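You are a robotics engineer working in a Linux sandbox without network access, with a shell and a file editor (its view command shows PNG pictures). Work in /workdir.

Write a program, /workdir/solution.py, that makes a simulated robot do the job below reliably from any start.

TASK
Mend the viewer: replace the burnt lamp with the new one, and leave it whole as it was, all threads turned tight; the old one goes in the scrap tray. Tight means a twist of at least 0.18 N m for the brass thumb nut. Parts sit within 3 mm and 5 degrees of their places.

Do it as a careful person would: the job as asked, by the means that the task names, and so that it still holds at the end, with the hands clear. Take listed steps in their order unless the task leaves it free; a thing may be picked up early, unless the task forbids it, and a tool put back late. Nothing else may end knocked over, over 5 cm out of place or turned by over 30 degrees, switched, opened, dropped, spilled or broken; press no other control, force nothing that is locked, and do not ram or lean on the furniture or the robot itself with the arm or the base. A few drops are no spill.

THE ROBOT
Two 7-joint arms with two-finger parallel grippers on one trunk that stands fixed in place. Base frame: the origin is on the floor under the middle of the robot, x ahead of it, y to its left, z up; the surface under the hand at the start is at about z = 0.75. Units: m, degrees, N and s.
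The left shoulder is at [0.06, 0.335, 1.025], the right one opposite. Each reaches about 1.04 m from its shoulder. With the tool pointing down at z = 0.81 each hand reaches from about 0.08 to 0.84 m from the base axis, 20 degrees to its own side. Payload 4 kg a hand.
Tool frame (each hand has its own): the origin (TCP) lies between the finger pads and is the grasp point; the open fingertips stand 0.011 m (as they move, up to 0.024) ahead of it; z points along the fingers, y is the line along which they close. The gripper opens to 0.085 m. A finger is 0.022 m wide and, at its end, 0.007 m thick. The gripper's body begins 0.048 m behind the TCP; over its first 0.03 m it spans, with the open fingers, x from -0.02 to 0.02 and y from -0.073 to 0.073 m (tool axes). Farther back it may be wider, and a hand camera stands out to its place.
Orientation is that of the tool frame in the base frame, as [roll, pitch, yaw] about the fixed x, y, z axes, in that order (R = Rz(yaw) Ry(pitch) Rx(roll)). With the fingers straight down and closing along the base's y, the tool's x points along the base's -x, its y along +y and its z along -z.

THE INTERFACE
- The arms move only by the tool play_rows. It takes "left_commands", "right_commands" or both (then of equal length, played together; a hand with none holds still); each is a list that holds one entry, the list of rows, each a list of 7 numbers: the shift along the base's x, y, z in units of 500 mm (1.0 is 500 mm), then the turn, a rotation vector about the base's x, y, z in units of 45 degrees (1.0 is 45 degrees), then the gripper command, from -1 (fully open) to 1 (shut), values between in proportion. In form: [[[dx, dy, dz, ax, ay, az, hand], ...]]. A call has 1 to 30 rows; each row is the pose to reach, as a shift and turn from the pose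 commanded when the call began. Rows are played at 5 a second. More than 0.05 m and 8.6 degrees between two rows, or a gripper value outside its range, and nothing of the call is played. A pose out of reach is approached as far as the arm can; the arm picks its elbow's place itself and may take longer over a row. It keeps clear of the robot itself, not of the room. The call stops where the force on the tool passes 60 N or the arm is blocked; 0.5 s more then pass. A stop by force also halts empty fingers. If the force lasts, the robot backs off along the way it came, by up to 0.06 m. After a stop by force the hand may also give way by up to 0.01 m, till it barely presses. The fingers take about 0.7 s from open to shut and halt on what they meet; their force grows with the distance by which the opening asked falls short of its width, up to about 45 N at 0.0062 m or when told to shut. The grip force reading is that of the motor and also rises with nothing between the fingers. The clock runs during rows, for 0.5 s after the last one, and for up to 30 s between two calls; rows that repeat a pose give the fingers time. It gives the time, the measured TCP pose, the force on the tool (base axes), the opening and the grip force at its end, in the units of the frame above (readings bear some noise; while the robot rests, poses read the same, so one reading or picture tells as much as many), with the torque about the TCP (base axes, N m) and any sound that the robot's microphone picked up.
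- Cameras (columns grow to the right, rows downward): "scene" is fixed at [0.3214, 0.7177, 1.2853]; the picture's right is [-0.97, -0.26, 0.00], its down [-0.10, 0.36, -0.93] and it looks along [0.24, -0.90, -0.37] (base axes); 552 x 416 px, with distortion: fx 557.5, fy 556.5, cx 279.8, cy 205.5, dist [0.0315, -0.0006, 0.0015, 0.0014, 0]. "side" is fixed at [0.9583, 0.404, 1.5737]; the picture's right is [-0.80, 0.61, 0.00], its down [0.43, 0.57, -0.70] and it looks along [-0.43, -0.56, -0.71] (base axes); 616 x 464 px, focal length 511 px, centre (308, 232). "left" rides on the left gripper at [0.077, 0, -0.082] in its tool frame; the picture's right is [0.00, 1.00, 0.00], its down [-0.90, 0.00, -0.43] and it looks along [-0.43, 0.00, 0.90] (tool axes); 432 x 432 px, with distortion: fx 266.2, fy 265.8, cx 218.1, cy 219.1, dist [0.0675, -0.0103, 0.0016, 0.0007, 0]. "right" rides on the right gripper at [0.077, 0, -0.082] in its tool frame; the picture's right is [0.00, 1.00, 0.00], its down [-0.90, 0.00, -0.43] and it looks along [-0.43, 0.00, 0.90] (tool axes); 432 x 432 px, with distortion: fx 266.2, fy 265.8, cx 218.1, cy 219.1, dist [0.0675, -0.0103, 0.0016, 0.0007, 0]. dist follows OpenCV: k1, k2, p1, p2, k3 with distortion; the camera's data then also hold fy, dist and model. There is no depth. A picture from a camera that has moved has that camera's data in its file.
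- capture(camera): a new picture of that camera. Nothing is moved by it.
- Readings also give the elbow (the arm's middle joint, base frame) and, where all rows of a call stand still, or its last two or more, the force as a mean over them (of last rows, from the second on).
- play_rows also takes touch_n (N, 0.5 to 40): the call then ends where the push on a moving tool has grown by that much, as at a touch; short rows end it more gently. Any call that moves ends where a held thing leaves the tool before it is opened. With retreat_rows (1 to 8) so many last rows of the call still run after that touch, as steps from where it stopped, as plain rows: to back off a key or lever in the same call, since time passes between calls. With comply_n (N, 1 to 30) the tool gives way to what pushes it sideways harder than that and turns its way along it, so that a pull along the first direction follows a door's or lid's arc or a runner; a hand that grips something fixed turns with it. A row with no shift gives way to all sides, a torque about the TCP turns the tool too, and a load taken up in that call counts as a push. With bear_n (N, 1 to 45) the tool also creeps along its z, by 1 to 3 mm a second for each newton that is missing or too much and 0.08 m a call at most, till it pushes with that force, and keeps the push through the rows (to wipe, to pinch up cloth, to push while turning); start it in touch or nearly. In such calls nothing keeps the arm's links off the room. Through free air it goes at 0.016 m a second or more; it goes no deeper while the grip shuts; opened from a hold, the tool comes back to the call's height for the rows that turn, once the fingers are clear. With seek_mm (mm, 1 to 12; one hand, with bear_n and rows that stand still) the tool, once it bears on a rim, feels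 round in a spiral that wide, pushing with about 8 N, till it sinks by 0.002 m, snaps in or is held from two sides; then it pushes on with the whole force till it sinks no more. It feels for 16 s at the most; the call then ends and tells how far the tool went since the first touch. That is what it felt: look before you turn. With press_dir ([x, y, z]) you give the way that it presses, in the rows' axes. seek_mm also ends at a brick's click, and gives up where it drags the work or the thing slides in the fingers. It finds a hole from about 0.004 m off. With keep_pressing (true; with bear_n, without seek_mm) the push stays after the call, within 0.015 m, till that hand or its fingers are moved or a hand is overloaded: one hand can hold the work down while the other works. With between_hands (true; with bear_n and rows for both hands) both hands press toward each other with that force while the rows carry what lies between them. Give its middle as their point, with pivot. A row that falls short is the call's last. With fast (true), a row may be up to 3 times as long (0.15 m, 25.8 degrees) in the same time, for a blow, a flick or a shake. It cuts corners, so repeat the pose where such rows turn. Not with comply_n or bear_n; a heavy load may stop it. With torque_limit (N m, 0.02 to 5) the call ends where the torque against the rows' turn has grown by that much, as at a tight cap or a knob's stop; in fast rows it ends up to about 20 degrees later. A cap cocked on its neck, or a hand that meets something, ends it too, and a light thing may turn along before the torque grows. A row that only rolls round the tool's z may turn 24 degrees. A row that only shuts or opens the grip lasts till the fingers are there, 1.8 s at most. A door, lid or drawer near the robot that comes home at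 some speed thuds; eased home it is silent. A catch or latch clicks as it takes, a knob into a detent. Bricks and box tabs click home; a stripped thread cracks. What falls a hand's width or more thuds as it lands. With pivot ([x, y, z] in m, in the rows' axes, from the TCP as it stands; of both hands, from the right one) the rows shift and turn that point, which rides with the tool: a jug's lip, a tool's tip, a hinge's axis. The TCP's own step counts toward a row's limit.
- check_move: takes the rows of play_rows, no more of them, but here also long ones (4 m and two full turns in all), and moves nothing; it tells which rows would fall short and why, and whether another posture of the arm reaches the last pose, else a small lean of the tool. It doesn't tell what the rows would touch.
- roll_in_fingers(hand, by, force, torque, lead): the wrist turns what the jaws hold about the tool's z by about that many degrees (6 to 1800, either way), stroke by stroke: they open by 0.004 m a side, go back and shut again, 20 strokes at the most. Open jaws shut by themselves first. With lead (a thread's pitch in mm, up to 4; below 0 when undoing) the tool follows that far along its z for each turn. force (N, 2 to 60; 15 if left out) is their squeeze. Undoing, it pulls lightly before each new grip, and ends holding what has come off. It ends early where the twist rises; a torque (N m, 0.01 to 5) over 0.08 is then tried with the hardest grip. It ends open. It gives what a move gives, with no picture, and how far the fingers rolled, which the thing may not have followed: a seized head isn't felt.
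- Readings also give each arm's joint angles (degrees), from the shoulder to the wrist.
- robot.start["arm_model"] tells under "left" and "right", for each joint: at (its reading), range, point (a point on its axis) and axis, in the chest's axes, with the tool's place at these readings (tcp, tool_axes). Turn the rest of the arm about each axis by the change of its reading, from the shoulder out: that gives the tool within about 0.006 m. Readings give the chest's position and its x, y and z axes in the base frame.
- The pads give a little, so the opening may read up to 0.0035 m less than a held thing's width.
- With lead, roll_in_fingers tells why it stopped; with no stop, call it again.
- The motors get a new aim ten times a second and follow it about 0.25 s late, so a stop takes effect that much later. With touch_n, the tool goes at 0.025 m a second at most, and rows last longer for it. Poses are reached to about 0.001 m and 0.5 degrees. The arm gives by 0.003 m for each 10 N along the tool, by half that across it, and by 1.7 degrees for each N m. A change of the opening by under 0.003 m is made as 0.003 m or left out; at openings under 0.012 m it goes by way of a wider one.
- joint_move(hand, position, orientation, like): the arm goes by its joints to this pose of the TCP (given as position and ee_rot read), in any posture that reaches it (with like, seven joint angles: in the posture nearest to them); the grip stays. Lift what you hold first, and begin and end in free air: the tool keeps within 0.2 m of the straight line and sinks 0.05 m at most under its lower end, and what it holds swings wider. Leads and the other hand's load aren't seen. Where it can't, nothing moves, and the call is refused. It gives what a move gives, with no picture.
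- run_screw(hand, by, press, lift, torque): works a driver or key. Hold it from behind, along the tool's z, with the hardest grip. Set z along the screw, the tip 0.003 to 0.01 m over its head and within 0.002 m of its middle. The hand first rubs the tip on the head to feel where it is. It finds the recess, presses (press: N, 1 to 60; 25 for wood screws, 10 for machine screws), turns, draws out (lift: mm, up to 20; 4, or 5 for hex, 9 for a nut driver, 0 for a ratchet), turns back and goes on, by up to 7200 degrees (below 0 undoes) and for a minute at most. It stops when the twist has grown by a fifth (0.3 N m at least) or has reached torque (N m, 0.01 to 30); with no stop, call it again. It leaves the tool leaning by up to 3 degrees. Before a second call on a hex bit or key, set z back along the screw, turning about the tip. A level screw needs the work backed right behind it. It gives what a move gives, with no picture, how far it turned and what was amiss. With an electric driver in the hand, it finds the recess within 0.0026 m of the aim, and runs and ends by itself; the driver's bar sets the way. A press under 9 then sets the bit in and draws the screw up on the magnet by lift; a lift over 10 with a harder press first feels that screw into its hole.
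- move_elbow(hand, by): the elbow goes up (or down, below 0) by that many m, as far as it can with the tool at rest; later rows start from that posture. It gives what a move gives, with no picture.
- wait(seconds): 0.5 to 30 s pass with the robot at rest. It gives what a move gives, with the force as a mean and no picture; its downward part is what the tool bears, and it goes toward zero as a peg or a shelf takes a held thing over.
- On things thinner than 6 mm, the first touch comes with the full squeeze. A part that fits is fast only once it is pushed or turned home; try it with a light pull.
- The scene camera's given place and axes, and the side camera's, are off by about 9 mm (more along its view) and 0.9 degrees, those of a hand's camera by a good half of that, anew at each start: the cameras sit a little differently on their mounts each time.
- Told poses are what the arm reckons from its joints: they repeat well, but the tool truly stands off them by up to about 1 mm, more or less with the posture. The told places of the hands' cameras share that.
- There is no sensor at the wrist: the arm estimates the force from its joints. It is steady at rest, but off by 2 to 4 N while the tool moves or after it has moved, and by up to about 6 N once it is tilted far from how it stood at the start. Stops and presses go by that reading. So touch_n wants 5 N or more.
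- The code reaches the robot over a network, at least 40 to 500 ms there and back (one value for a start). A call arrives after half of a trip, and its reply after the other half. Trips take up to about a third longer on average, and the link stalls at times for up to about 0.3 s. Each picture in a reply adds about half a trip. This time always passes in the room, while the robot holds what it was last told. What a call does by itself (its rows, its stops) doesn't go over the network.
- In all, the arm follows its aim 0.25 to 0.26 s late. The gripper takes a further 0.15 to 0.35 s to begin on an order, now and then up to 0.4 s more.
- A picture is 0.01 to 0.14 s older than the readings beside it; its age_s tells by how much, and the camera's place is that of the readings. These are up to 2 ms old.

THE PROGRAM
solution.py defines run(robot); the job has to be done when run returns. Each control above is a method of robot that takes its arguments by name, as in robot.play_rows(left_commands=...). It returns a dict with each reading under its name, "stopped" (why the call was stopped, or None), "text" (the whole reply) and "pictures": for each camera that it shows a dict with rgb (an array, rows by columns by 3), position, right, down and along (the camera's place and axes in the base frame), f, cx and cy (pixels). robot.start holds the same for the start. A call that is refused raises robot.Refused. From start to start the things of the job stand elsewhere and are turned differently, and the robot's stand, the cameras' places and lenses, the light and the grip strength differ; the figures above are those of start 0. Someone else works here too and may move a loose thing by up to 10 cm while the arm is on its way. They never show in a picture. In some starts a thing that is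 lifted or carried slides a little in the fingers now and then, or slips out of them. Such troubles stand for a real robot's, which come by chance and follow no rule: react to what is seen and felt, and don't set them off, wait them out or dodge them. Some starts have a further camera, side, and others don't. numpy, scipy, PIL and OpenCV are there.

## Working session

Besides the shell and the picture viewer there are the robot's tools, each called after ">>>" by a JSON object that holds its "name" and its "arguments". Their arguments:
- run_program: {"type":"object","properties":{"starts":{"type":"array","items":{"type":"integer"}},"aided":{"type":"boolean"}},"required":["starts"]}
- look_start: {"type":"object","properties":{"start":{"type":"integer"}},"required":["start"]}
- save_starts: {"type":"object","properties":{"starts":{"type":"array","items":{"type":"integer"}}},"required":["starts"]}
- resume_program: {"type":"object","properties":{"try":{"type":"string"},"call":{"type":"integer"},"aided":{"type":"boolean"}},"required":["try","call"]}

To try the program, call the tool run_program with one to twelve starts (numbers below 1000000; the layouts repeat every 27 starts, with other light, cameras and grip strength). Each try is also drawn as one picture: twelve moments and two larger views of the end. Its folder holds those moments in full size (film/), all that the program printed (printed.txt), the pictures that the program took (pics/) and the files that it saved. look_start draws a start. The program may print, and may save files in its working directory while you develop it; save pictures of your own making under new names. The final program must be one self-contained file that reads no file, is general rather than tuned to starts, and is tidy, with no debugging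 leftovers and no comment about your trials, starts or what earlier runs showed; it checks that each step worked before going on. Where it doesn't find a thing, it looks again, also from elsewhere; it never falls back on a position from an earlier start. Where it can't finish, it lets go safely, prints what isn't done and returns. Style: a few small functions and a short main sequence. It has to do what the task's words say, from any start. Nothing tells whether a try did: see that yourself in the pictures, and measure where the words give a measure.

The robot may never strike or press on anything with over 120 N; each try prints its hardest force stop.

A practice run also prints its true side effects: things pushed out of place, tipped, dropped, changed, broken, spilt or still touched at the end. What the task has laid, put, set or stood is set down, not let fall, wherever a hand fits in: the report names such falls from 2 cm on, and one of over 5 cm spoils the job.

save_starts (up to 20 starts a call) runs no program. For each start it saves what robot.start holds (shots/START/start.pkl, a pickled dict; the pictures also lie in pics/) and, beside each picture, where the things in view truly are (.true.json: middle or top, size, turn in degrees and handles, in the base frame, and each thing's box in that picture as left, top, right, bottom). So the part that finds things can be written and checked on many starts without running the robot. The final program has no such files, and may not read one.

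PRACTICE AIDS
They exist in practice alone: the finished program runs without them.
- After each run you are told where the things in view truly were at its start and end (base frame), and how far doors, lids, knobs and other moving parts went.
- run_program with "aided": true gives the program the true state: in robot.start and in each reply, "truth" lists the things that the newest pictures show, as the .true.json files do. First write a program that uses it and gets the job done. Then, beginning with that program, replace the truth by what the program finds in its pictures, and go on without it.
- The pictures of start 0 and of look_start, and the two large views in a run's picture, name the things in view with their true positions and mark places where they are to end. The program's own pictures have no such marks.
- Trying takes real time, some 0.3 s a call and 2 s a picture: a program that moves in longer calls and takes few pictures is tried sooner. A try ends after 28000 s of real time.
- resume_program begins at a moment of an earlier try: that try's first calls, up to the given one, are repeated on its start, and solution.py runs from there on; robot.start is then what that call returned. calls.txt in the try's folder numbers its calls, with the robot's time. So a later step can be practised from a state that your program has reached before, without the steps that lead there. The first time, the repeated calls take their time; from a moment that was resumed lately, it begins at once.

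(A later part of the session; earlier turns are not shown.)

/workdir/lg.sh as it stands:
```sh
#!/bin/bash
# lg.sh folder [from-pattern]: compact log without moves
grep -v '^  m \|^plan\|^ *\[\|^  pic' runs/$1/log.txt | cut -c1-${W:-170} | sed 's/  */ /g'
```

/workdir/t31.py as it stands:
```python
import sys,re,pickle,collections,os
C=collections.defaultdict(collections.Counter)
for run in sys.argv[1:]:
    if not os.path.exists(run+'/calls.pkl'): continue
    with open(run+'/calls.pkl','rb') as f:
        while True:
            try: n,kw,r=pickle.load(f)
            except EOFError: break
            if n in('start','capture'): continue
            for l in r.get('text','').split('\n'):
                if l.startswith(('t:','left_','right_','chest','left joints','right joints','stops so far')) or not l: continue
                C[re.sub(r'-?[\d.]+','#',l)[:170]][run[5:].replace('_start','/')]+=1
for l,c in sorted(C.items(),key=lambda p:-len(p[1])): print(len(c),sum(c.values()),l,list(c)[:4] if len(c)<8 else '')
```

>>> {"name": "run_program", "arguments": {"starts": [138,143,144,145,146,147,148,149,150,158], "aided": true}}

```text
start 138: the program ran to its end; ended at 363 s after 148 calls; force stops 0; side effects: rs green was pushed out of place; picture: runs/024_start138/film.png
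truly, at the start (base frame, m): viewer base middle [0.561, 0.024, 0.821], turned -165.0 degrees; lamp middle [0.643, 0.178, 0.763], turned 99.0 degrees; white diffuser middle [0.561, 0.024, 0.79], turned -165.0 degrees; stage plate middle [0.561, 0.024, 0.814], turned -165.0 degrees; camera bridge middle [0.561, 0.024, 0.901], turned -165.0 degrees; black spacer sleeve middle [0.628, 0.042, 0.845], turned -165.0 degrees; black spacer sleeve middle [0.493, 0.005, 0.845], turned -165.0 degrees; brass thumb nut middle [0.628, 0.042, 0.889], turned -165.0 degrees; brass thumb nut middle [0.493, 0.005, 0.889], turned -165.0 degrees; scrap tray top [0.52, -0.215, 0.753], turned 90.0 degrees; scrap tray middle [0.52, -0.215, 0.77], turned -90.0 degrees
truly, at the end (base frame, m): viewer base middle [0.561, 0.024, 0.821], turned -165.0 degrees; lamp middle [0.643, 0.178, 0.763], turned 99.0 degrees; white diffuser middle [0.561, 0.024, 0.79], turned -165.0 degrees; stage plate middle [0.561, 0.024, 0.814], turned -165.0 degrees; camera bridge middle [0.56, 0.024, 0.901], turned -165.0 degrees; black spacer sleeve middle [0.628, 0.042, 0.845], turned -165.0 degrees; black spacer sleeve middle [0.493, 0.005, 0.845], turned -165.0 degrees; brass thumb nut middle [0.468, 0.614, 0.765], turned -125.0 degrees; brass thumb nut middle [0.493, 0.005, 0.889], turned -165.0 degrees; scrap tray top [0.52, -0.215, 0.753], turned 90.0 degrees; yellow catch cup middle [0.605, 0.485, 0.771], turned -90.0 degrees; stepped roller middle [0.618, 0.583, 0.773], turned 90.0 degrees; green catch cup middle [0.52, 0.525, 0.771], turned -121.0 degrees; red catch cup middle [0.695, 0.485, 0.771], turned -90.0 degrees; roller rest middle [0.625, 0.615, 0.763], turned 0.0 degrees; stepped roller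 middle [0.619, 0.645, 0.773], turned 90.0 degrees
Starting over: the part slipped out of the fingers.
Stopped, because the nut is not to be found. Not done: nut aside, nut aside, bridge aside, sleeve aside, sleeve aside, plate aside, diffuser aside, burnt lamp into the tray, new lamp into its place, nut into its place, nut tight, nut tight

start 143: the program ran to its end; ended at 1503 s after 661 calls; force stops 0; side effects: none; picture: runs/024_start143/film.png
truly, at the start (base frame, m): viewer base middle [0.705, 0.09, 0.821], turned -123.0 degrees; lamp middle [0.48, 0.126, 0.763], turned -12.0 degrees; white diffuser middle [0.705, 0.09, 0.79], turned -123.0 degrees; stage plate middle [0.705, 0.09, 0.814], turned -123.0 degrees; camera bridge middle [0.705, 0.09, 0.901], turned -123.0 degrees; black spacer sleeve middle [0.743, 0.149, 0.845], turned -123.0 degrees; black spacer sleeve middle [0.666, 0.031, 0.845], turned -123.0 degrees; brass thumb nut middle [0.743, 0.149, 0.889], turned -123.0 degrees; brass thumb nut middle [0.666, 0.031, 0.889], turned -123.0 degrees; scrap tray top [0.5, -0.007, 0.753], turned -30.0 degrees; scrap tray middle [0.5, -0.007, 0.77], turned 150.0 degrees
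truly, at the end (base frame, m): viewer base middle [0.705, 0.09, 0.821], turned -123.0 degrees; lamp middle [0.705, 0.089, 0.785], turned 56.0 degrees; white diffuser middle [0.705, 0.09, 0.79], turned -70.0 degrees; stage plate middle [0.705, 0.089, 0.814], turned -123.0 degrees; camera bridge middle [0.705, 0.09, 0.901], turned -123.0 degrees; black spacer sleeve middle [0.743, 0.149, 0.845], turned -141.0 degrees; black spacer sleeve middle [0.667, 0.031, 0.845], turned -124.0 degrees; brass thumb nut middle [0.743, 0.148, 0.889], turned -136.0 degrees; brass thumb nut middle [0.667, 0.031, 0.889], turned -140.0 degrees; burnt lamp middle [0.501, -0.008, 0.766], turned -125.0 degrees; scrap tray top [0.5, -0.007, 0.753], turned -30.0 degrees; leaflet middle [0.918, 0.05, 0.883], turned -87.0 degrees; scrap tray middle [0.5, -0.007, 0.77], turned 150.0 degrees
Starting over: the part slipped out of the fingers.
Starting over: the diffuser is not where it should be.
Starting over: the part slipped out of the fingers.
Starting over: the part slipped out of the fingers.
Starting over: the part slipped out of the fingers.

start 144: the program ran to its end; ended at 1497 s after 708 calls; force stops 0; side effects: none; picture: runs/024_start144/film.png
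truly, at the start (base frame, m): viewer base middle [0.627, 0.128, 0.821], turned -45.0 degrees; lamp middle [0.574, 0.296, 0.763], turned 22.0 degrees; white diffuser middle [0.627, 0.128, 0.79], turned -45.0 degrees; stage plate middle [0.627, 0.128, 0.814], turned -45.0 degrees; camera bridge middle [0.627, 0.128, 0.901], turned -45.0 degrees; black spacer sleeve middle [0.577, 0.177, 0.845], turned -45.0 degrees; black spacer sleeve middle [0.677, 0.079, 0.845], turned -45.0 degrees; brass thumb nut middle [0.577, 0.177, 0.889], turned -45.0 degrees; brass thumb nut middle [0.677, 0.079, 0.889], turned -45.0 degrees; scrap tray top [0.598, -0.134, 0.753], turned -134.0 degrees; scrap tray middle [0.598, -0.134, 0.77], turned 46.0 degrees
truly, at the end (base frame, m): viewer base middle [0.626, 0.128, 0.821], turned -44.0 degrees; lamp middle [0.627, 0.128, 0.785], turned 158.0 degrees; white diffuser middle [0.626, 0.128, 0.79], turned -41.0 degrees; stage plate middle [0.627, 0.128, 0.814], turned -44.0 degrees; camera bridge middle [0.626, 0.128, 0.901], turned -44.0 degrees; black spacer sleeve middle [0.576, 0.177, 0.845], turned -44.0 degrees; black spacer sleeve middle [0.677, 0.08, 0.845], turned 41.0 degrees; brass thumb nut middle [0.576, 0.177, 0.889], turned -121.0 degrees; brass thumb nut middle [0.677, 0.079, 0.889], turned 84.0 degrees; burnt lamp middle [0.598, -0.134, 0.766], turned -50.0 degrees; scrap tray top [0.598, -0.134, 0.753], turned -134.0 degrees; leaflet middle [0.897, 0.05, 0.883], turned -76.0 degrees; scrap tray middle [0.598, -0.134, 0.77], turned 46.0 degrees
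Starting over: the part slipped out of the fingers.
Starting over: the part slipped out of the fingers.
Starting over: the part slipped out of the fingers.
Starting over: the part slipped out of the fingers.
Starting over: the arm was stopped.
Starting over: the arm was stopped.
Starting over: the part slipped out of the fingers.
Starting over: the part slipped out of the fingers.

start 145: the program ran to its end; ended at 1284 s after 656 calls; force stops 0; side effects: none; picture: runs/024_start145/film.png
truly, at the start (base frame, m): viewer base middle [0.525, 0.071, 0.821], turned -100.0 degrees; lamp middle [0.562, -0.086, 0.763], turned 131.0 degrees; white diffuser middle [0.525, 0.071, 0.79], turned -100.0 degrees; stage plate middle [0.525, 0.071, 0.814], turned -100.0 degrees; camera bridge middle [0.525, 0.071, 0.901], turned -100.0 degrees; black spacer sleeve middle [0.537, 0.14, 0.845], turned -100.0 degrees; black spacer sleeve middle [0.512, 0.002, 0.845], turned -100.0 degrees; brass thumb nut middle [0.537, 0.14, 0.889], turned -100.0 degrees; brass thumb nut middle [0.512, 0.002, 0.889], turned -100.0 degrees; scrap tray top [0.52, -0.265, 0.753], turned 90.0 degrees; scrap tray middle [0.52, -0.265, 0.77], turned -90.0 degrees
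truly, at the end (base frame, m): viewer base middle [0.524, 0.071, 0.821], turned -100.0 degrees; lamp middle [0.525, 0.071, 0.785], turned -139.0 degrees; white diffuser middle [0.524, 0.071, 0.79], turned -100.0 degrees; stage plate middle [0.524, 0.07, 0.814], turned -100.0 degrees; camera bridge middle [0.524, 0.071, 0.901], turned -100.0 degrees; black spacer sleeve middle [0.537, 0.14, 0.845], turned -74.0 degrees; black spacer sleeve middle [0.512, 0.002, 0.845], turned -99.0 degrees; brass thumb nut middle [0.537, 0.14, 0.889], turned 118.0 degrees; brass thumb nut middle [0.512, 0.002, 0.89], turned -133.0 degrees; burnt lamp middle [0.52, -0.264, 0.766], turned -153.0 degrees; scrap tray top [0.52, -0.265, 0.753], turned 90.0 degrees; leaflet middle [0.807, -0.055, 0.883], turned -93.0 degrees; scrap tray middle [0.52, -0.265, 0.77], turned -90.0 degrees
Starting over: the part slipped out of the fingers.
Starting over: the part slipped out of the fingers.
Starting over: the part slipped out of the fingers.
Starting over: the part slipped out of the fingers.

start 146: the program ran to its end; ended at 653 s after 314 calls; force stops 0; side effects: ls scrap was pushed out of place; picture: runs/024_start146/film.png
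truly, at the start (base frame, m): viewer base middle [0.523, -0.049, 0.821], turned -80.0 degrees; lamp middle [0.589, 0.124, 0.763], turned 96.0 degrees; white diffuser middle [0.523, -0.049, 0.79], turned -80.0 degrees; stage plate middle [0.523, -0.049, 0.814], turned -80.0 degrees; camera bridge middle [0.523, -0.049, 0.901], turned -80.0 degrees; black spacer sleeve middle [0.512, 0.02, 0.845], turned -80.0 degrees; black spacer sleeve middle [0.535, -0.118, 0.845], turned -80.0 degrees; brass thumb nut middle [0.512, 0.02, 0.889], turned -80.0 degrees; brass thumb nut middle [0.535, -0.118, 0.889], turned -80.0 degrees; scrap tray top [0.693, -0.109, 0.753], turned -98.0 degrees; scrap tray middle [0.693, -0.109, 0.77], turned 82.0 degrees
truly, at the end (base frame, m): viewer base middle [0.524, -0.049, 0.821], turned -80.0 degrees; lamp middle [0.589, 0.124, 0.763], turned 96.0 degrees; white diffuser middle [0.539, 0.235, 0.768], turned -70.0 degrees; stage plate middle [0.705, 0.13, 0.756], turned -60.0 degrees; camera bridge middle [0.376, 0.055, 0.781], turned -90.0 degrees; black spacer sleeve middle [0.645, 0.04, 0.775], turned -73.0 degrees; black spacer sleeve middle [0.45, -0.2, 0.775], turned -127.0 degrees; brass thumb nut middle [0.496, 0.147, 0.757], turned 46.0 degrees; brass thumb nut middle [0.392, -0.11, 0.757], turned -45.0 degrees; burnt lamp middle [0.422, 0.201, 0.765], turned 147.0 degrees; scrap tray top [0.392, 0.265, 0.753], turned 58.0 degrees; scrap tray middle [0.392, 0.265, 0.77], turned -122.0 degrees; green catch cup middle [0.565, 0.485, 0.771], turned -90.0 degrees
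Starting over: the part slipped out of the fingers.
Starting over: the part slipped out of the fingers.
Starting over: the tray is not where it should be.
Stopped, because the tray is not to be found. Not done: burnt lamp into the tray, new lamp into its place, diffuser into its place, plate into its place, sleeve into its place, sleeve into its place, bridge into its place, nut into its place, nut into its place, nut tight, nut tight

start 147: the program ran to its end; ended at 1548 s after 795 calls; force stops 0; side effects: none; picture: runs/024_start147/film.png
truly, at the start (base frame, m): viewer base middle [0.488, 0.062, 0.821], turned -88.0 degrees; lamp middle [0.721, 0.161, 0.763], turned 169.0 degrees; white diffuser middle [0.488, 0.062, 0.79], turned -88.0 degrees; stage plate middle [0.488, 0.062, 0.814], turned -88.0 degrees; camera bridge middle [0.488, 0.062, 0.901], turned -88.0 degrees; black spacer sleeve middle [0.485, 0.132, 0.845], turned -88.0 degrees; black spacer sleeve middle [0.491, -0.008, 0.845], turned -88.0 degrees; brass thumb nut middle [0.485, 0.132, 0.889], turned -88.0 degrees; brass thumb nut middle [0.491, -0.008, 0.889], turned -88.0 degrees; scrap tray top [0.702, -0.034, 0.753], turned 76.0 degrees
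truly, at the end (base frame, m): viewer base middle [0.488, 0.062, 0.821], turned -88.0 degrees; lamp middle [0.488, 0.062, 0.785], turned -104.0 degrees; white diffuser middle [0.488, 0.061, 0.79], turned -88.0 degrees; stage plate middle [0.488, 0.062, 0.814], turned -88.0 degrees; camera bridge middle [0.488, 0.062, 0.901], turned -88.0 degrees; black spacer sleeve middle [0.486, 0.132, 0.845], turned -91.0 degrees; black spacer sleeve middle [0.491, -0.008, 0.845], turned 36.0 degrees; brass thumb nut middle [0.485, 0.132, 0.889], turned 20.0 degrees; brass thumb nut middle [0.49, -0.008, 0.89], turned -52.0 degrees; burnt lamp middle [0.703, -0.034, 0.766], turned -84.0 degrees; scrap tray top [0.702, -0.034, 0.753], turned 76.0 degrees; scrap tray middle [0.702, -0.034, 0.77], turned -104.0 degrees
Starting over: the part slipped out of the fingers.
Starting over: the part slipped out of the fingers.
Starting over: the part slipped out of the fingers.
Starting over: the part slipped out of the fingers.

start 148: the program ran to its end; ended at 2442 s after 1269 calls; force stops 0; side effects: none; picture: runs/024_start148/film.png
truly, at the start (base frame, m): viewer base middle [0.635, -0.005, 0.821], turned -58.0 degrees; lamp middle [0.64, 0.169, 0.763], turned 122.0 degrees; white diffuser middle [0.635, -0.005, 0.79], turned -58.0 degrees; stage plate middle [0.635, -0.005, 0.814], turned -58.0 degrees; camera bridge middle [0.635, -0.005, 0.901], turned -58.0 degrees; black spacer sleeve middle [0.598, 0.054, 0.845], turned -58.0 degrees; black spacer sleeve middle [0.672, -0.065, 0.845], turned -58.0 degrees; brass thumb nut middle [0.598, 0.054, 0.889], turned -58.0 degrees; brass thumb nut middle [0.672, -0.065, 0.889], turned -58.0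 degrees; scrap tray top [0.57, -0.315, 0.753], turned 90.0 degrees; scrap tray middle [0.57, -0.315, 0.77], turned -90.0 degrees
truly, at the end (base frame, m): viewer base middle [0.635, -0.005, 0.821], turned -58.0 degrees; lamp middle [0.645, 0.16, 0.763], turned 19.0 degrees; white diffuser middle [0.435, 0.19, 0.768], turned -148.0 degrees; stage plate middle [0.586, 0.265, 0.756], turned 0.0 degrees; camera bridge middle [0.449, -0.08, 0.781], turned -90.0 degrees; black spacer sleeve middle [0.48, 0.1, 0.775], turned -61.0 degrees; black spacer sleeve middle [0.72, 0.191, 0.775], turned -110.0 degrees; brass thumb nut middle [0.54, 0.16, 0.757], turned 57.0 degrees; brass thumb nut middle [0.554, -0.125, 0.757], turned 46.0 degrees; burnt lamp middle [0.571, -0.317, 0.766], turned -111.0 degrees; scrap tray top [0.57, -0.315, 0.753], turned 90.0 degrees; yellow catch cup middle [0.655, 0.385, 0.771], turned -90.0 degrees; green catch cup middle [0.565, 0.385, 0.771], turned -90.0 degrees; red catch cup middle [0.745, 0.385, 0.771], turned -90.0 degrees; stepped roller middle [0.668, 0.484, 0.773], turned 90.0 degrees; leaflet middle [0.859, -0.148, 0.883], turned -94.0 degrees
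Starting over: the part slipped out of the fingers.
Starting over: the part slipped out of the fingers.
Starting over: the part slipped out of the fingers.
Starting over: the diffuser is not where it should be.
Starting over: the fingers met something on the way to the diffuser.
Starting over: the fingers missed the diffuser.
Starting over: the fingers missed the diffuser.
Starting over: the fingers missed the diffuser.
Starting over: the diffuser is not where it should be.
Starting over: the part slipped out of the fingers.
Starting over: the fingers met something on the way to the new lamp.
Starting over: the arm was stopped.
Starting over: the arm was stopped.
Starting over: the arm was stopped.
Starting over: the arm was stopped.
Starting over: the arm was stopped.
Starting over: the arm was stopped.
Starting over: the arm was stopped.
Starting over: the arm was stopped.
Starting over: the arm was stopped.
Starting over: the arm was stopped.
Starting over: the arm was stopped.
Starting over: the arm was stopped.
Starting over: the arm was stopped.
Starting over: the arm was stopped.
Starting over: the arm was stopped.
Starting over: the arm was stopped.
Stopped, because the new lamp could not be set into its place. Not done: new lamp into its place, diffuser into its place, plate into its place, sleeve into its place, sleeve into its place, bridge into its place, nut into its place, nut into its place, nut tight, nut tight
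While withdrawing: the arm was stopped.

start 149: the program ran to its end; ended at 1171 s after 599 calls; force stops 0; side effects: none; picture: runs/024_start149/film.png
truly, at the start (base frame, m): viewer base middle [0.685, 0.042, 0.821], turned -119.0 degrees; lamp middle [0.409, 0.177, 0.763], turned -159.0 degrees; white diffuser middle [0.685, 0.042, 0.79], turned -119.0 degrees; stage plate middle [0.685, 0.042, 0.814], turned -119.0 degrees; camera bridge middle [0.685, 0.042, 0.901], turned -119.0 degrees; black spacer sleeve middle [0.719, 0.103, 0.845], turned -119.0 degrees; black spacer sleeve middle [0.651, -0.019, 0.845], turned -119.0 degrees; brass thumb nut middle [0.719, 0.103, 0.889], turned -119.0 degrees; brass thumb nut middle [0.651, -0.019, 0.889], turned -119.0 degrees; scrap tray top [0.57, -0.215, 0.753], turned 90.0 degrees; scrap tray middle [0.57, -0.215, 0.77], turned -90.0 degrees
truly, at the end (base frame, m): viewer base middle [0.685, 0.042, 0.821], turned -119.0 degrees; lamp middle [0.686, 0.043, 0.785], turned -86.0 degrees; white diffuser middle [0.686, 0.042, 0.79], turned -67.0 degrees; stage plate middle [0.686, 0.042, 0.814], turned -119.0 degrees; camera bridge middle [0.685, 0.043, 0.901], turned -120.0 degrees; black spacer sleeve middle [0.72, 0.104, 0.845], turned -116.0 degrees; black spacer sleeve middle [0.651, -0.018, 0.845], turned 155.0 degrees; brass thumb nut middle [0.72, 0.103, 0.889], turned -113.0 degrees; brass thumb nut middle [0.651, -0.019, 0.89], turned -125.0 degrees; burnt lamp middle [0.571, -0.214, 0.766], turned 144.0 degrees; scrap tray top [0.57, -0.215, 0.753], turned 90.0 degrees; scrap tray middle [0.57, -0.215, 0.77], turned -90.0 degrees; leaflet middle [0.955, 0.016,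 0.883], turned -85.0 degrees
Starting over: the part slipped out of the fingers.
Starting over: the part slipped out of the fingers.

start 150: the program ran to its end; ended at 1196 s after 527 calls; force stops 0; side effects: none; picture: runs/024_start150/film.png
truly, at the start (base frame, m): viewer base middle [0.637, 0.2, 0.821], turned -58.0 degrees; lamp middle [0.682, -0.11, 0.763], turned 148.0 degrees; white diffuser middle [0.637, 0.2, 0.79], turned -58.0 degrees; stage plate middle [0.637, 0.2, 0.814], turned -58.0 degrees; camera bridge middle [0.637, 0.2, 0.901], turned -58.0 degrees; black spacer sleeve middle [0.6, 0.259, 0.845], turned -58.0 degrees; black spacer sleeve middle [0.674, 0.14, 0.845], turned -58.0 degrees; brass thumb nut middle [0.6, 0.259, 0.889], turned -58.0 degrees; brass thumb nut middle [0.674, 0.14, 0.889], turned -58.0 degrees; scrap tray top [0.562, -0.006, 0.753], turned -82.0 degrees; scrap tray middle [0.562, -0.006, 0.77], turned 98.0 degrees
truly, at the end (base frame, m): viewer base middle [0.637, 0.2, 0.821], turned -58.0 degrees; lamp middle [0.682, -0.11, 0.763], turned 148.0 degrees; white diffuser middle [0.51, 0.16, 0.768], turned -45.0 degrees; stage plate middle [0.421, -0.066, 0.756], turned 120.0 degrees; camera bridge middle [0.436, 0.235, 0.781], turned -120.0 degrees; black spacer sleeve middle [0.66, 0.369, 0.775], turned -50.0 degrees; black spacer sleeve middle [0.42, 0.084, 0.775], turned 31.0 degrees; brass thumb nut middle [0.555, 0.371, 0.757], turned 15.0 degrees; brass thumb nut middle [0.735, 0.295, 0.757], turned 15.0 degrees; burnt lamp middle [0.544, 0.049, 0.763], turned 76.0 degrees; scrap tray top [0.562, -0.024, 0.753], turned -77.0 degrees; red catch cup middle [0.745, 0.485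, 0.771], turned -90.0 degrees; yellow catch cup middle [0.655, 0.485, 0.771], turned -90.0 degrees; stepped roller middle [0.668, 0.583, 0.773], turned 90.0 degrees; roller rest middle [0.675, 0.615, 0.763], turned 0.0 degrees; green catch cup middle [0.565, 0.485, 0.771], turned -90.0 degrees
Starting over: the part slipped out of the fingers.
Starting over: the part slipped out of the fingers.
Starting over: the fingers missed the plate.
Starting over: the part slipped out of the fingers.
Starting over: the burnt lamp is not where it should be.
Stopped, because the burnt lamp is not to be found. Not done: burnt lamp into the tray, new lamp into its place, diffuser into its place, plate into its place, sleeve into its place, sleeve into its place, bridge into its place, nut into its place, nut into its place, nut tight, nut tight

start 158: the program ran to its end; ended at 1860 s after 1067 calls; force stops 0; side effects: none; picture: runs/024_start158/film.png
truly, at the start (base frame, m): viewer base middle [0.539, -0.014, 0.821], turned -88.0 degrees; lamp middle [0.51, 0.12, 0.763], turned 90.0 degrees; white diffuser middle [0.539, -0.014, 0.79], turned -88.0 degrees; stage plate middle [0.539, -0.014, 0.814], turned -88.0 degrees; camera bridge middle [0.539, -0.014, 0.901], turned -88.0 degrees; black spacer sleeve middle [0.537, 0.056, 0.845], turned -88.0 degrees; black spacer sleeve middle [0.54, -0.084, 0.845], turned -88.0 degrees; brass thumb nut middle [0.537, 0.056, 0.889], turned -88.0 degrees; brass thumb nut middle [0.54, -0.084, 0.889], turned -88.0 degrees; scrap tray top [0.57, -0.265, 0.753], turned 90.0 degrees; scrap tray middle [0.57, -0.265, 0.77], turned -90.0 degrees
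truly, at the end (base frame, m): viewer base middle [0.539, -0.014, 0.821], turned -88.0 degrees; lamp middle [0.539, -0.015, 0.785], turned 154.0 degrees; white diffuser middle [0.539, -0.014, 0.79], turned -88.0 degrees; stage plate middle [0.539, -0.015, 0.814], turned -88.0 degrees; camera bridge middle [0.538, -0.014, 0.901], turned -89.0 degrees; black spacer sleeve middle [0.536, 0.055, 0.845], turned 39.0 degrees; black spacer sleeve middle [0.54, -0.084, 0.845], turned -87.0 degrees; brass thumb nut middle [0.536, 0.056, 0.889], turned 126.0 degrees; brass thumb nut middle [0.541, -0.084, 0.89], turned 60.0 degrees; burnt lamp middle [0.567, -0.266, 0.766], turned -71.0 degrees; scrap tray top [0.585, -0.265, 0.753], turned 94.0 degrees; scrap tray middle [0.585, -0.265, 0.77], turned -86.0 degrees; leaflet middle [0.88, -0.113, 0.883], turned -110.0 degrees
Starting over: the part slipped out of the fingers.
Starting over: the part slipped out of the fingers.
Starting over: the sleeve is not where it should be.
Starting over: the part slipped out of the fingers.
Starting over: the part slipped out of the fingers.
```

```bash
cd /workdir; f(){ ./lg.sh $1 | grep -v '^hold\|^FIT held\|^shift\|^ File\|^ *[~^]' | awk -v n=$2 '/INJECT/{f++} f>=n' | cut -c1-175 | head -$3; echo; }; f 024_start138 1 14; f 024_start146 2 16; f 024_start150 3 22; python3 t31.py runs/024*
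```

```text
INJECT nut [0.5884, 0.1061, 0.9] 0.0
!! mishap the part slipped out of the fingers
search nut None [(0.49, [0.593, 0.467, 0.765])]
FIT close nut 0.20 [0.5936 0.4676 0.765 ] tilt 90.0 moved [0. 0. 0.] err [ 121.5 -152.7 0. ] tilt 90 dyaw 0.0
search nut 0.54 [(0.34, [0.578, 0.469, 0.765]), (0.27, [0.617, 0.468, 0.765])]
FIT close nut 0.20 [0.5779 0.4618 0.765 ] tilt 90.0 moved [0. 0. 0.] err [ 116.5 -148.8 0. ] tilt 90 dyaw 0.0
FIT close nut 0.20 [0.5931 0.4688 0.765 ] tilt 90.0 moved [0. 0. 0.] err [ 121.7 -151.9 0. ] tilt 90 dyaw 0.0
search nut 0.42 [(0.37, [0.576, 0.468, 0.765]), (0.32, [0.633, 0.492, 0.765]), (0.29, [0.591, 0.495, 0.765])]
FIT close nut 0.23 [0.5792 0.4615 0.769 ] tilt 98.3 moved [ 0.9 -0.4 4. ] err [ 118. -149.5 2.9] tilt 90 dyaw 0.0
FIT close nut 0.26 [0.6309 0.5092 0.765 ] tilt 90.0 moved [0. 0. 0.] err [ 157.4 -110. 0. ] tilt 90 dyaw 0.0
FIT close nut 0.22 [0.5911 0.4744 0.7698] tilt 95.4 moved [-1.1 1.1 4.8] err [ 115.7 -140.8 4.1] tilt 90 dyaw 0.0
search nut 0.64 [(0.4, [0.634, 0.467, 0.765]), (0.3, [0.573, 0.486, 0.765]), (0.11, [0.398, -0.111, 0.765])]
FIT close nut 0.19 [0.5925 0.4689 0.765 ] tilt 90.0 moved [0. 0. 0.] err [ 121.2 -151.8 0. ] tilt 90 dyaw 0.0
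FIT close nut 0.20 [0.5915 0.4736 0.765 ] tilt 90.0 moved [0. 0. 0.] err [ 116.2 -142.1 0. ] tilt 90 dyaw 0.0

INJECT burnt lamp [0.5541, -0.0598, 0.9076] 0.0
!! mishap the part slipped out of the fingers
search burnt lamp None [(0.46, [0.633, -0.041, 0.765]), (0.19, [0.856, 0.004, 0.765]), (0.18, [0.869, 0.065, 0.765]), (0.16, [0.847, 0.166, 0.765]), (0.15, [0.227, 0.118,
FIT close burnt lamp 0.50 [ 0.6509 -0.0354 0.765 ] tilt 90.0 moved [0. 0. 0.] err [-0.3 -1.5 0. ] tilt 90 dyaw 0.0
== burnt lamp into the tray
FIT confirm burnt lamp 0.31 [ 0.6513 -0.0349 0.765 ] tilt 90.0 moved [0.4 0.5 0. ] err [ 0.1 -1. 0. ] tilt 90 dyaw 0.0
FIT confirm tray 0.06 [ 0.6921 -0.1084 0.75 ] tilt 0.0 moved [-1.2 0.6 0. ] err [ 25.1 59.6 -28. ] tilt None dyaw 72.2
!! mishap the tray is not where it should be
search tray None [(0.34, [0.516, -0.1, 0.75]), (0.15, [0.621, -0.188, 0.75]), (0.11, [0.582, -0.382, 0.75])]
FIT close tray 0.04 [ 0.4732 -0.0472 0.75 ] tilt 0.0 moved [0. 0. 0.] err [ -16.8 5.8 -173. ] tilt None dyaw 66.8
search tray 0.54 [(0.24, [0.228, 0.032, 0.75]), (0.23, [0.287, 0.198, 0.75]), (0.15, [0.363, -0.022, 0.75]), (0.1, [0.397, 0.055, 0.75]), (0.1, [0.39, -0.226, 0.75]), (0.
FIT close tray 0.02 [0.1744 0.0841 0.75 ] tilt 0.0 moved [0. 0. 0.] err [ -43.6 1.1 -175. ] tilt None dyaw 87.8
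FIT close tray 0.02 [0.2334 0.2094 0.75 ] tilt 0.0 moved [0. 0. 0.] err [ -65.6 63.4 -175. ] tilt None dyaw -46.0
search tray 0.42 [(0.16, [0.293, -0.026, 0.75]), (0.13, [0.293, 0.053, 0.75])]
FIT close tray 0.02 [0.2394 0.0246 0.75 ] tilt 0.0 moved [0. 0. 0.] err [ -38.6 -0.4 -174. ] tilt None dyaw -77.3
search tray 0.64 [(0.24, [0.405, 0.188, 0.75]), (0.13, [0.406, -0.222, 0.75]), (0.12, [0.49, -0.042, 0.75]), (0.1, [0.513, -0.52, 0.75]), (0.09, [0.492, 0.058, 0.75]), (0

INJECT burnt lamp [0.6098, 0.1249, 0.836] 0.0
!! mishap the part slipped out of the fingers
search burnt lamp None [(0.5, [0.648, 0.484, 0.765]), (0.29, [0.595, 0.47, 0.765]), (0.21, [0.778, -0.127, 0.765]), (0.15, [0.469, 0.378, 0.765]), (0.14, [0.237, 0.118, 0
FIT close burnt lamp 0.13 [0.6843 0.4715 0.7813] tilt 121.6 moved [ 8.4 -5.9 16.3] err [ -8.7 579.9 11.5] tilt 0 dyaw 0.0
FIT close burnt lamp 0.09 [0.5665 0.4832 0.765 ] tilt 90.0 moved [0. 0. 0.] err [-102.5 593.1 2. ] tilt 0 dyaw 0.0
FIT close burnt lamp 0.14 [ 0.7863 -0.1362 0.765 ] tilt 90.0 moved [0. 0. 0.] err [104.2 -13.2 2. ] tilt 0 dyaw 0.0
search burnt lamp 0.54 [(0.29, [0.749, 0.473, 0.765]), (0.27, [0.805, 0.035, 0.765]), (0.25, [0.544, 0.049, 0.75]), (0.13, [0.842, 0.188, 0.765]), (0.12, [0.758, -0.486, 
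FIT close burnt lamp 0.11 [0.7459 0.4692 0.771 ] tilt 76.8 moved [1.4 3.6 6. ] err [ 76.5 580.5 10.9] tilt 0 dyaw 0.0
FIT close burnt lamp 0.14 [0.8078 0.0333 0.765 ] tilt 90.0 moved [0. 0. 0.] err [127.1 156.2 2. ] tilt 0 dyaw 0.0
FIT close burnt lamp 0.33 [0.5441 0.0494 0.75 ] tilt 0.0 moved [0. 0. 0.] err [0.1 0.4 0. ] tilt 0 dyaw 0.0
search burnt lamp 0.42 [(0.29, [0.544, 0.049, 0.75]), (0.26, [0.657, 0.473, 0.765]), (0.21, [0.656, 0.467, 0.765]), (0.15, [0.239, 0.035, 0.765]), (0.13, [0.548, -0.486, 
FIT close burnt lamp 0.31 [0.544 0.0501 0.75 ] tilt 0.0 moved [0. 0. 0.] err [0. 1.1 0. ] tilt 0 dyaw 0.0
FIT close burnt lamp 0.07 [0.6567 0.4686 0.768 ] tilt 73.2 moved [ 1.6 -1. 3. ] err [-12.8 578.9 8.8] tilt 0 dyaw 0.0
FIT close burnt lamp 0.09 [0.6528 0.4853 0.7701] tilt 97.7 moved [1.2 1.6 5.1] err [-42.1 595.5 5.3] tilt 0 dyaw 0.0
search burnt lamp 0.64 [(0.23, [0.551, 0.061, 0.765]), (0.18, [0.484, 0.459, 0.765]), (0.17, [0.237, 0.048, 0.765]), (0.15, [0.234, 0.005, 0.765]), (0.08, [0.818, -0.139,
FIT close burnt lamp 0.33 [0.5438 0.0498 0.75 ] tilt 0.0 moved [0. 0. 0.] err [-0.2 0.8 0. ] tilt 0 dyaw 0.0
FIT close burnt lamp 0.00 [0.4635 0.4541 0.75 ] tilt 0.0 moved [0. 0. 0.] err [-218.5 564.1 0. ] tilt 0 dyaw 0.0
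FIT close burnt lamp 0.11 [0.2202 0.0277 0.758 ] tilt 79.9 moved [-0.8 0.7 -7. ] err [-311. -21.5 -2.7] tilt 0 dyaw 0.0
== burnt lamp into the tray
FIT confirm burnt lamp 0.28 [0.5442 0.0495 0.75 ] tilt 0.0 moved [0.1 0.1 0. ] err [0.2 0.5 0. ] tilt 0 dyaw 0.0
!! mishap the burnt lamp is not where it should be
search burnt lamp None [(0.19, [0.832, 0.239, 0.765]), (0.16, [0.812, 0.157, 0.765]), (0.15, [0.827, 0.2, 0.765]), (0.15, [0.832, 0.143, 0.765]), (0.11, [0.429, 0.311, 0.

10 10 right hand out of reach, approached as far as the arm can: row # 
6 37 stopped in row # (left hand): the torque grew by the amount asked; the commanded pose is now the measured one ['024/143', '024/144', '024/145', '024/147']
2 4 left hand out of reach, approached as far as the arm can: row # (row #: joint #, # at its end (# is at the shoulder); short by # m and # degrees) ['024/144', '024/148']
1 2 stopped in row # (left hand): the held thing left the tool; the commanded pose is now the measured one ['024/144']
1 1 stopped in row # (left hand): the force on the tool changed by as much as was asked; the commanded pose now lies on the row's line, as far along as the tool got ['024/148']
1 32 left hand out of reach, approached as far as the arm can: row # (row #: joint # at its end (# is at the shoulder); short by # m and # degrees) ['024/148']
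```

```bash
cd /workdir && grep -B14 -A12 -m1 'met something on the way to the new lamp' runs/024_start148/log.txt | cut -c1-300 | sed 's/  */ /g'; echo; grep -B2 -A1 'arm was stopped' runs/024_start144/log.txt | cut -c1-330 | sed 's/  */ /g'
```

```text
 m t2046.2 [0.4286 0.341 0.8765] y205 l12.0 e0.0 err [ 0.4 -0.8 -0.1] r[-0.1 0.2 0.4] F[1.8 1.1 2.6] gap 0.0853 
 pic 354 call 959
 m t2048.9 [0.4459 0.3744 0.8765] y280 l-12.0 e0.0 err [-0.1 -0.5 -0.1] r[-0.2 0.3 0.1] F[ 0.3 -2.5 2.2] gap 0.0853 
 pic 355 call 961
FIT close new lamp 0.55 [0.4567 0.3626 0.765 ] tilt 90.0 moved [0. 0. 0.] err [-0.7 0.2 0. ] tilt 90 dyaw 0.0
plan new lamp aside ((np.float64(6.109405046628508), np.float64(240.58877809371222), 52), array([0. , 0. , 0.0177]), 0.03, np.float64(-37.99999999999998))
== new lamp aside
plan new lamp aside ((np.float64(6.109405046628508), np.float64(240.58877809371222), 52), array([0. , 0. , 0.0177]), 0.03, np.float64(-37.99999999999998))
 m t2054.0 [0.4493 0.3495 0.825 ] y241 l52.0 e0.0 err [1.5 0.3 1.5] r[-1.4 0.8 1.3] F[-0.3 -1.7 3.7] gap 0.0853 
 pic 356 call 963
FIT confirm new lamp 0.39 [0.4572 0.3612 0.765 ] tilt 90.0 moved [ 0.4 -1.4 0. ] err [-0.4 -1.1 0. ] tilt 90 dyaw 0.0
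plan new lamp aside ((np.float64(6.030764670885583), np.float64(239.97784835190674), 52), array([0. , 0. , 0.0177]), 0.03, np.float64(-37.99999999999998))
 m t2055.5 [0.4496 0.3482 0.825 ] y240 l52.0 e0.0 err [1. 0.1 1.7] r[-1.3 0.8 1.2] F[ 0.1 -0.7 3.3] gap 0.0444 
 m t2056.7 [0.4496 0.3482 0.765 ] y240 l52.0 e0.0 err [ 3. 0.3 52.2] r[-1.1 1.2 1.1] F[-1.6 -0.6 4.3] gap 0.0444 {'touch_n': 10} left hand out of reach, approached as far as the arm can: row 3 (row 3: joint 1, 7 at its end (1 is at the shoulder); short by 0.006 m and 0.0 degrees)
!! mishap the fingers met something on the way to the new lamp
 m t2059.5 [0.4522 0.3484 1.1 ] y241 l0.0 e0.0 err [-0.4 0.4 0.6] r[-0.3 -0.1 -0.2] F[ 1.3 -1.2 1. ] gap 0.0444 
home [0.4501 0.2004 1.1021] 180.2
 m t2066.7 [0.4572 0.3612 1.08 ] y182 l12.0 e0.0 err [ 0. -0. 0.2] r[-0.1 0.2 -0.1] F[ 1.3 -0.9 3.2] gap 0.0853 
 pic 357 call 969
search new lamp None [(0.66, [0.44, 0.357, 0.765]), (0.32, [0.582, 0.385, 0.765]), (0.29, [0.677, 0.385, 0.765]), (0.28, [0.673, 0.413, 0.765]), (0.15, [0.688, 0.474, 0.765]), (0.08, [0.235, 0.182, 0.765])]
 m t2070.5 [0.4633 0.3713 0.8765] y238 l-12.0 e0.0 err [-0.3 -0.1 0.2] r[0. 0.2 0. ] F[ 1.5 -2.6 2.7] gap 0.0853 
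 pic 358 call 971
 m t2073.2 [0.4282 0.3578 0.8765] y163 l12.0 e0.0 err [-0.2 0. 0.7] r[ 0.3 0.1 -0.3] F[ 2.5 -1.4 1.6] gap 0.0853 
 pic 359 call 973
 m t2076.0 [0.4502 0.3274 0.8765] y88 l-12.0 e0.0 err [ 0.5 -0.7 0.5] r[ 0.3 0.2 -0.3] F[-0.7 -2. 2.5] gap 0.0853 
 pic 360 call 975
FIT close new lamp 0.57 [0.4436 0.3393 0.765 ] tilt 90.0 moved [-12.9 -22.6 0. ] err [-1. -0.4 0. ] tilt 90 dyaw 0.0

 m t739.0 [0.4554 0.3525 0.8015] y240 l-38.0 e0.0 err [ 0.3 -0.2 -0.4] r[ 0.1 -0.3 -0.2] F[0.9 0.2 0.9] gap 0.0537 
 m t743.0 [0.45 0.355 0.7963] y240 l52.0 e0.0 err [ 2.4 -0.3 2.6] r[-3.3 2.2 -0.1] F[-2. 3. -0.5] gap 0.0537 left hand out of reach, approached as far as the arm can: row 12 (row 12: joint 1, 7 at its end (1 is at the shoulder); short by 0.004 m and 4.0 degrees)
!! mishap the arm was stopped
 m t746.0 [0.4521 0.3542 1.1 ] y240 l0.0 e0.0 err [-0.3 -0.1 0.4] r[ 0.2 -0.2 -0.1] F[0.6 1.4 0.1] gap 0.0537 
home [0.4519 0.3541 1.1004] 239.7994764030852
 m t751.3 [0.45 0.355 0.7944] y270 l52.0 e0.0 err [1. 2. 2.] r[-3.5 0.5 -1.5] F[-0.1 1.6 -1.9] gap 0.0537 left hand out of reach, approached as far as the arm can: row 18 (row 18: joint 1, 7 at its end (1 is at the shoulder); short by 0.003 m and 4.0 degrees)
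!! mishap the arm was stopped
 m t754.4 [0.4512 0.3565 1.1 ] y269 l0.0 e0.0 err [-0.4 -0.3 0.8] r[ 0.1 0.1 -0. ] F[-0.6 -0.6 -0.5] gap 0.0537 
```

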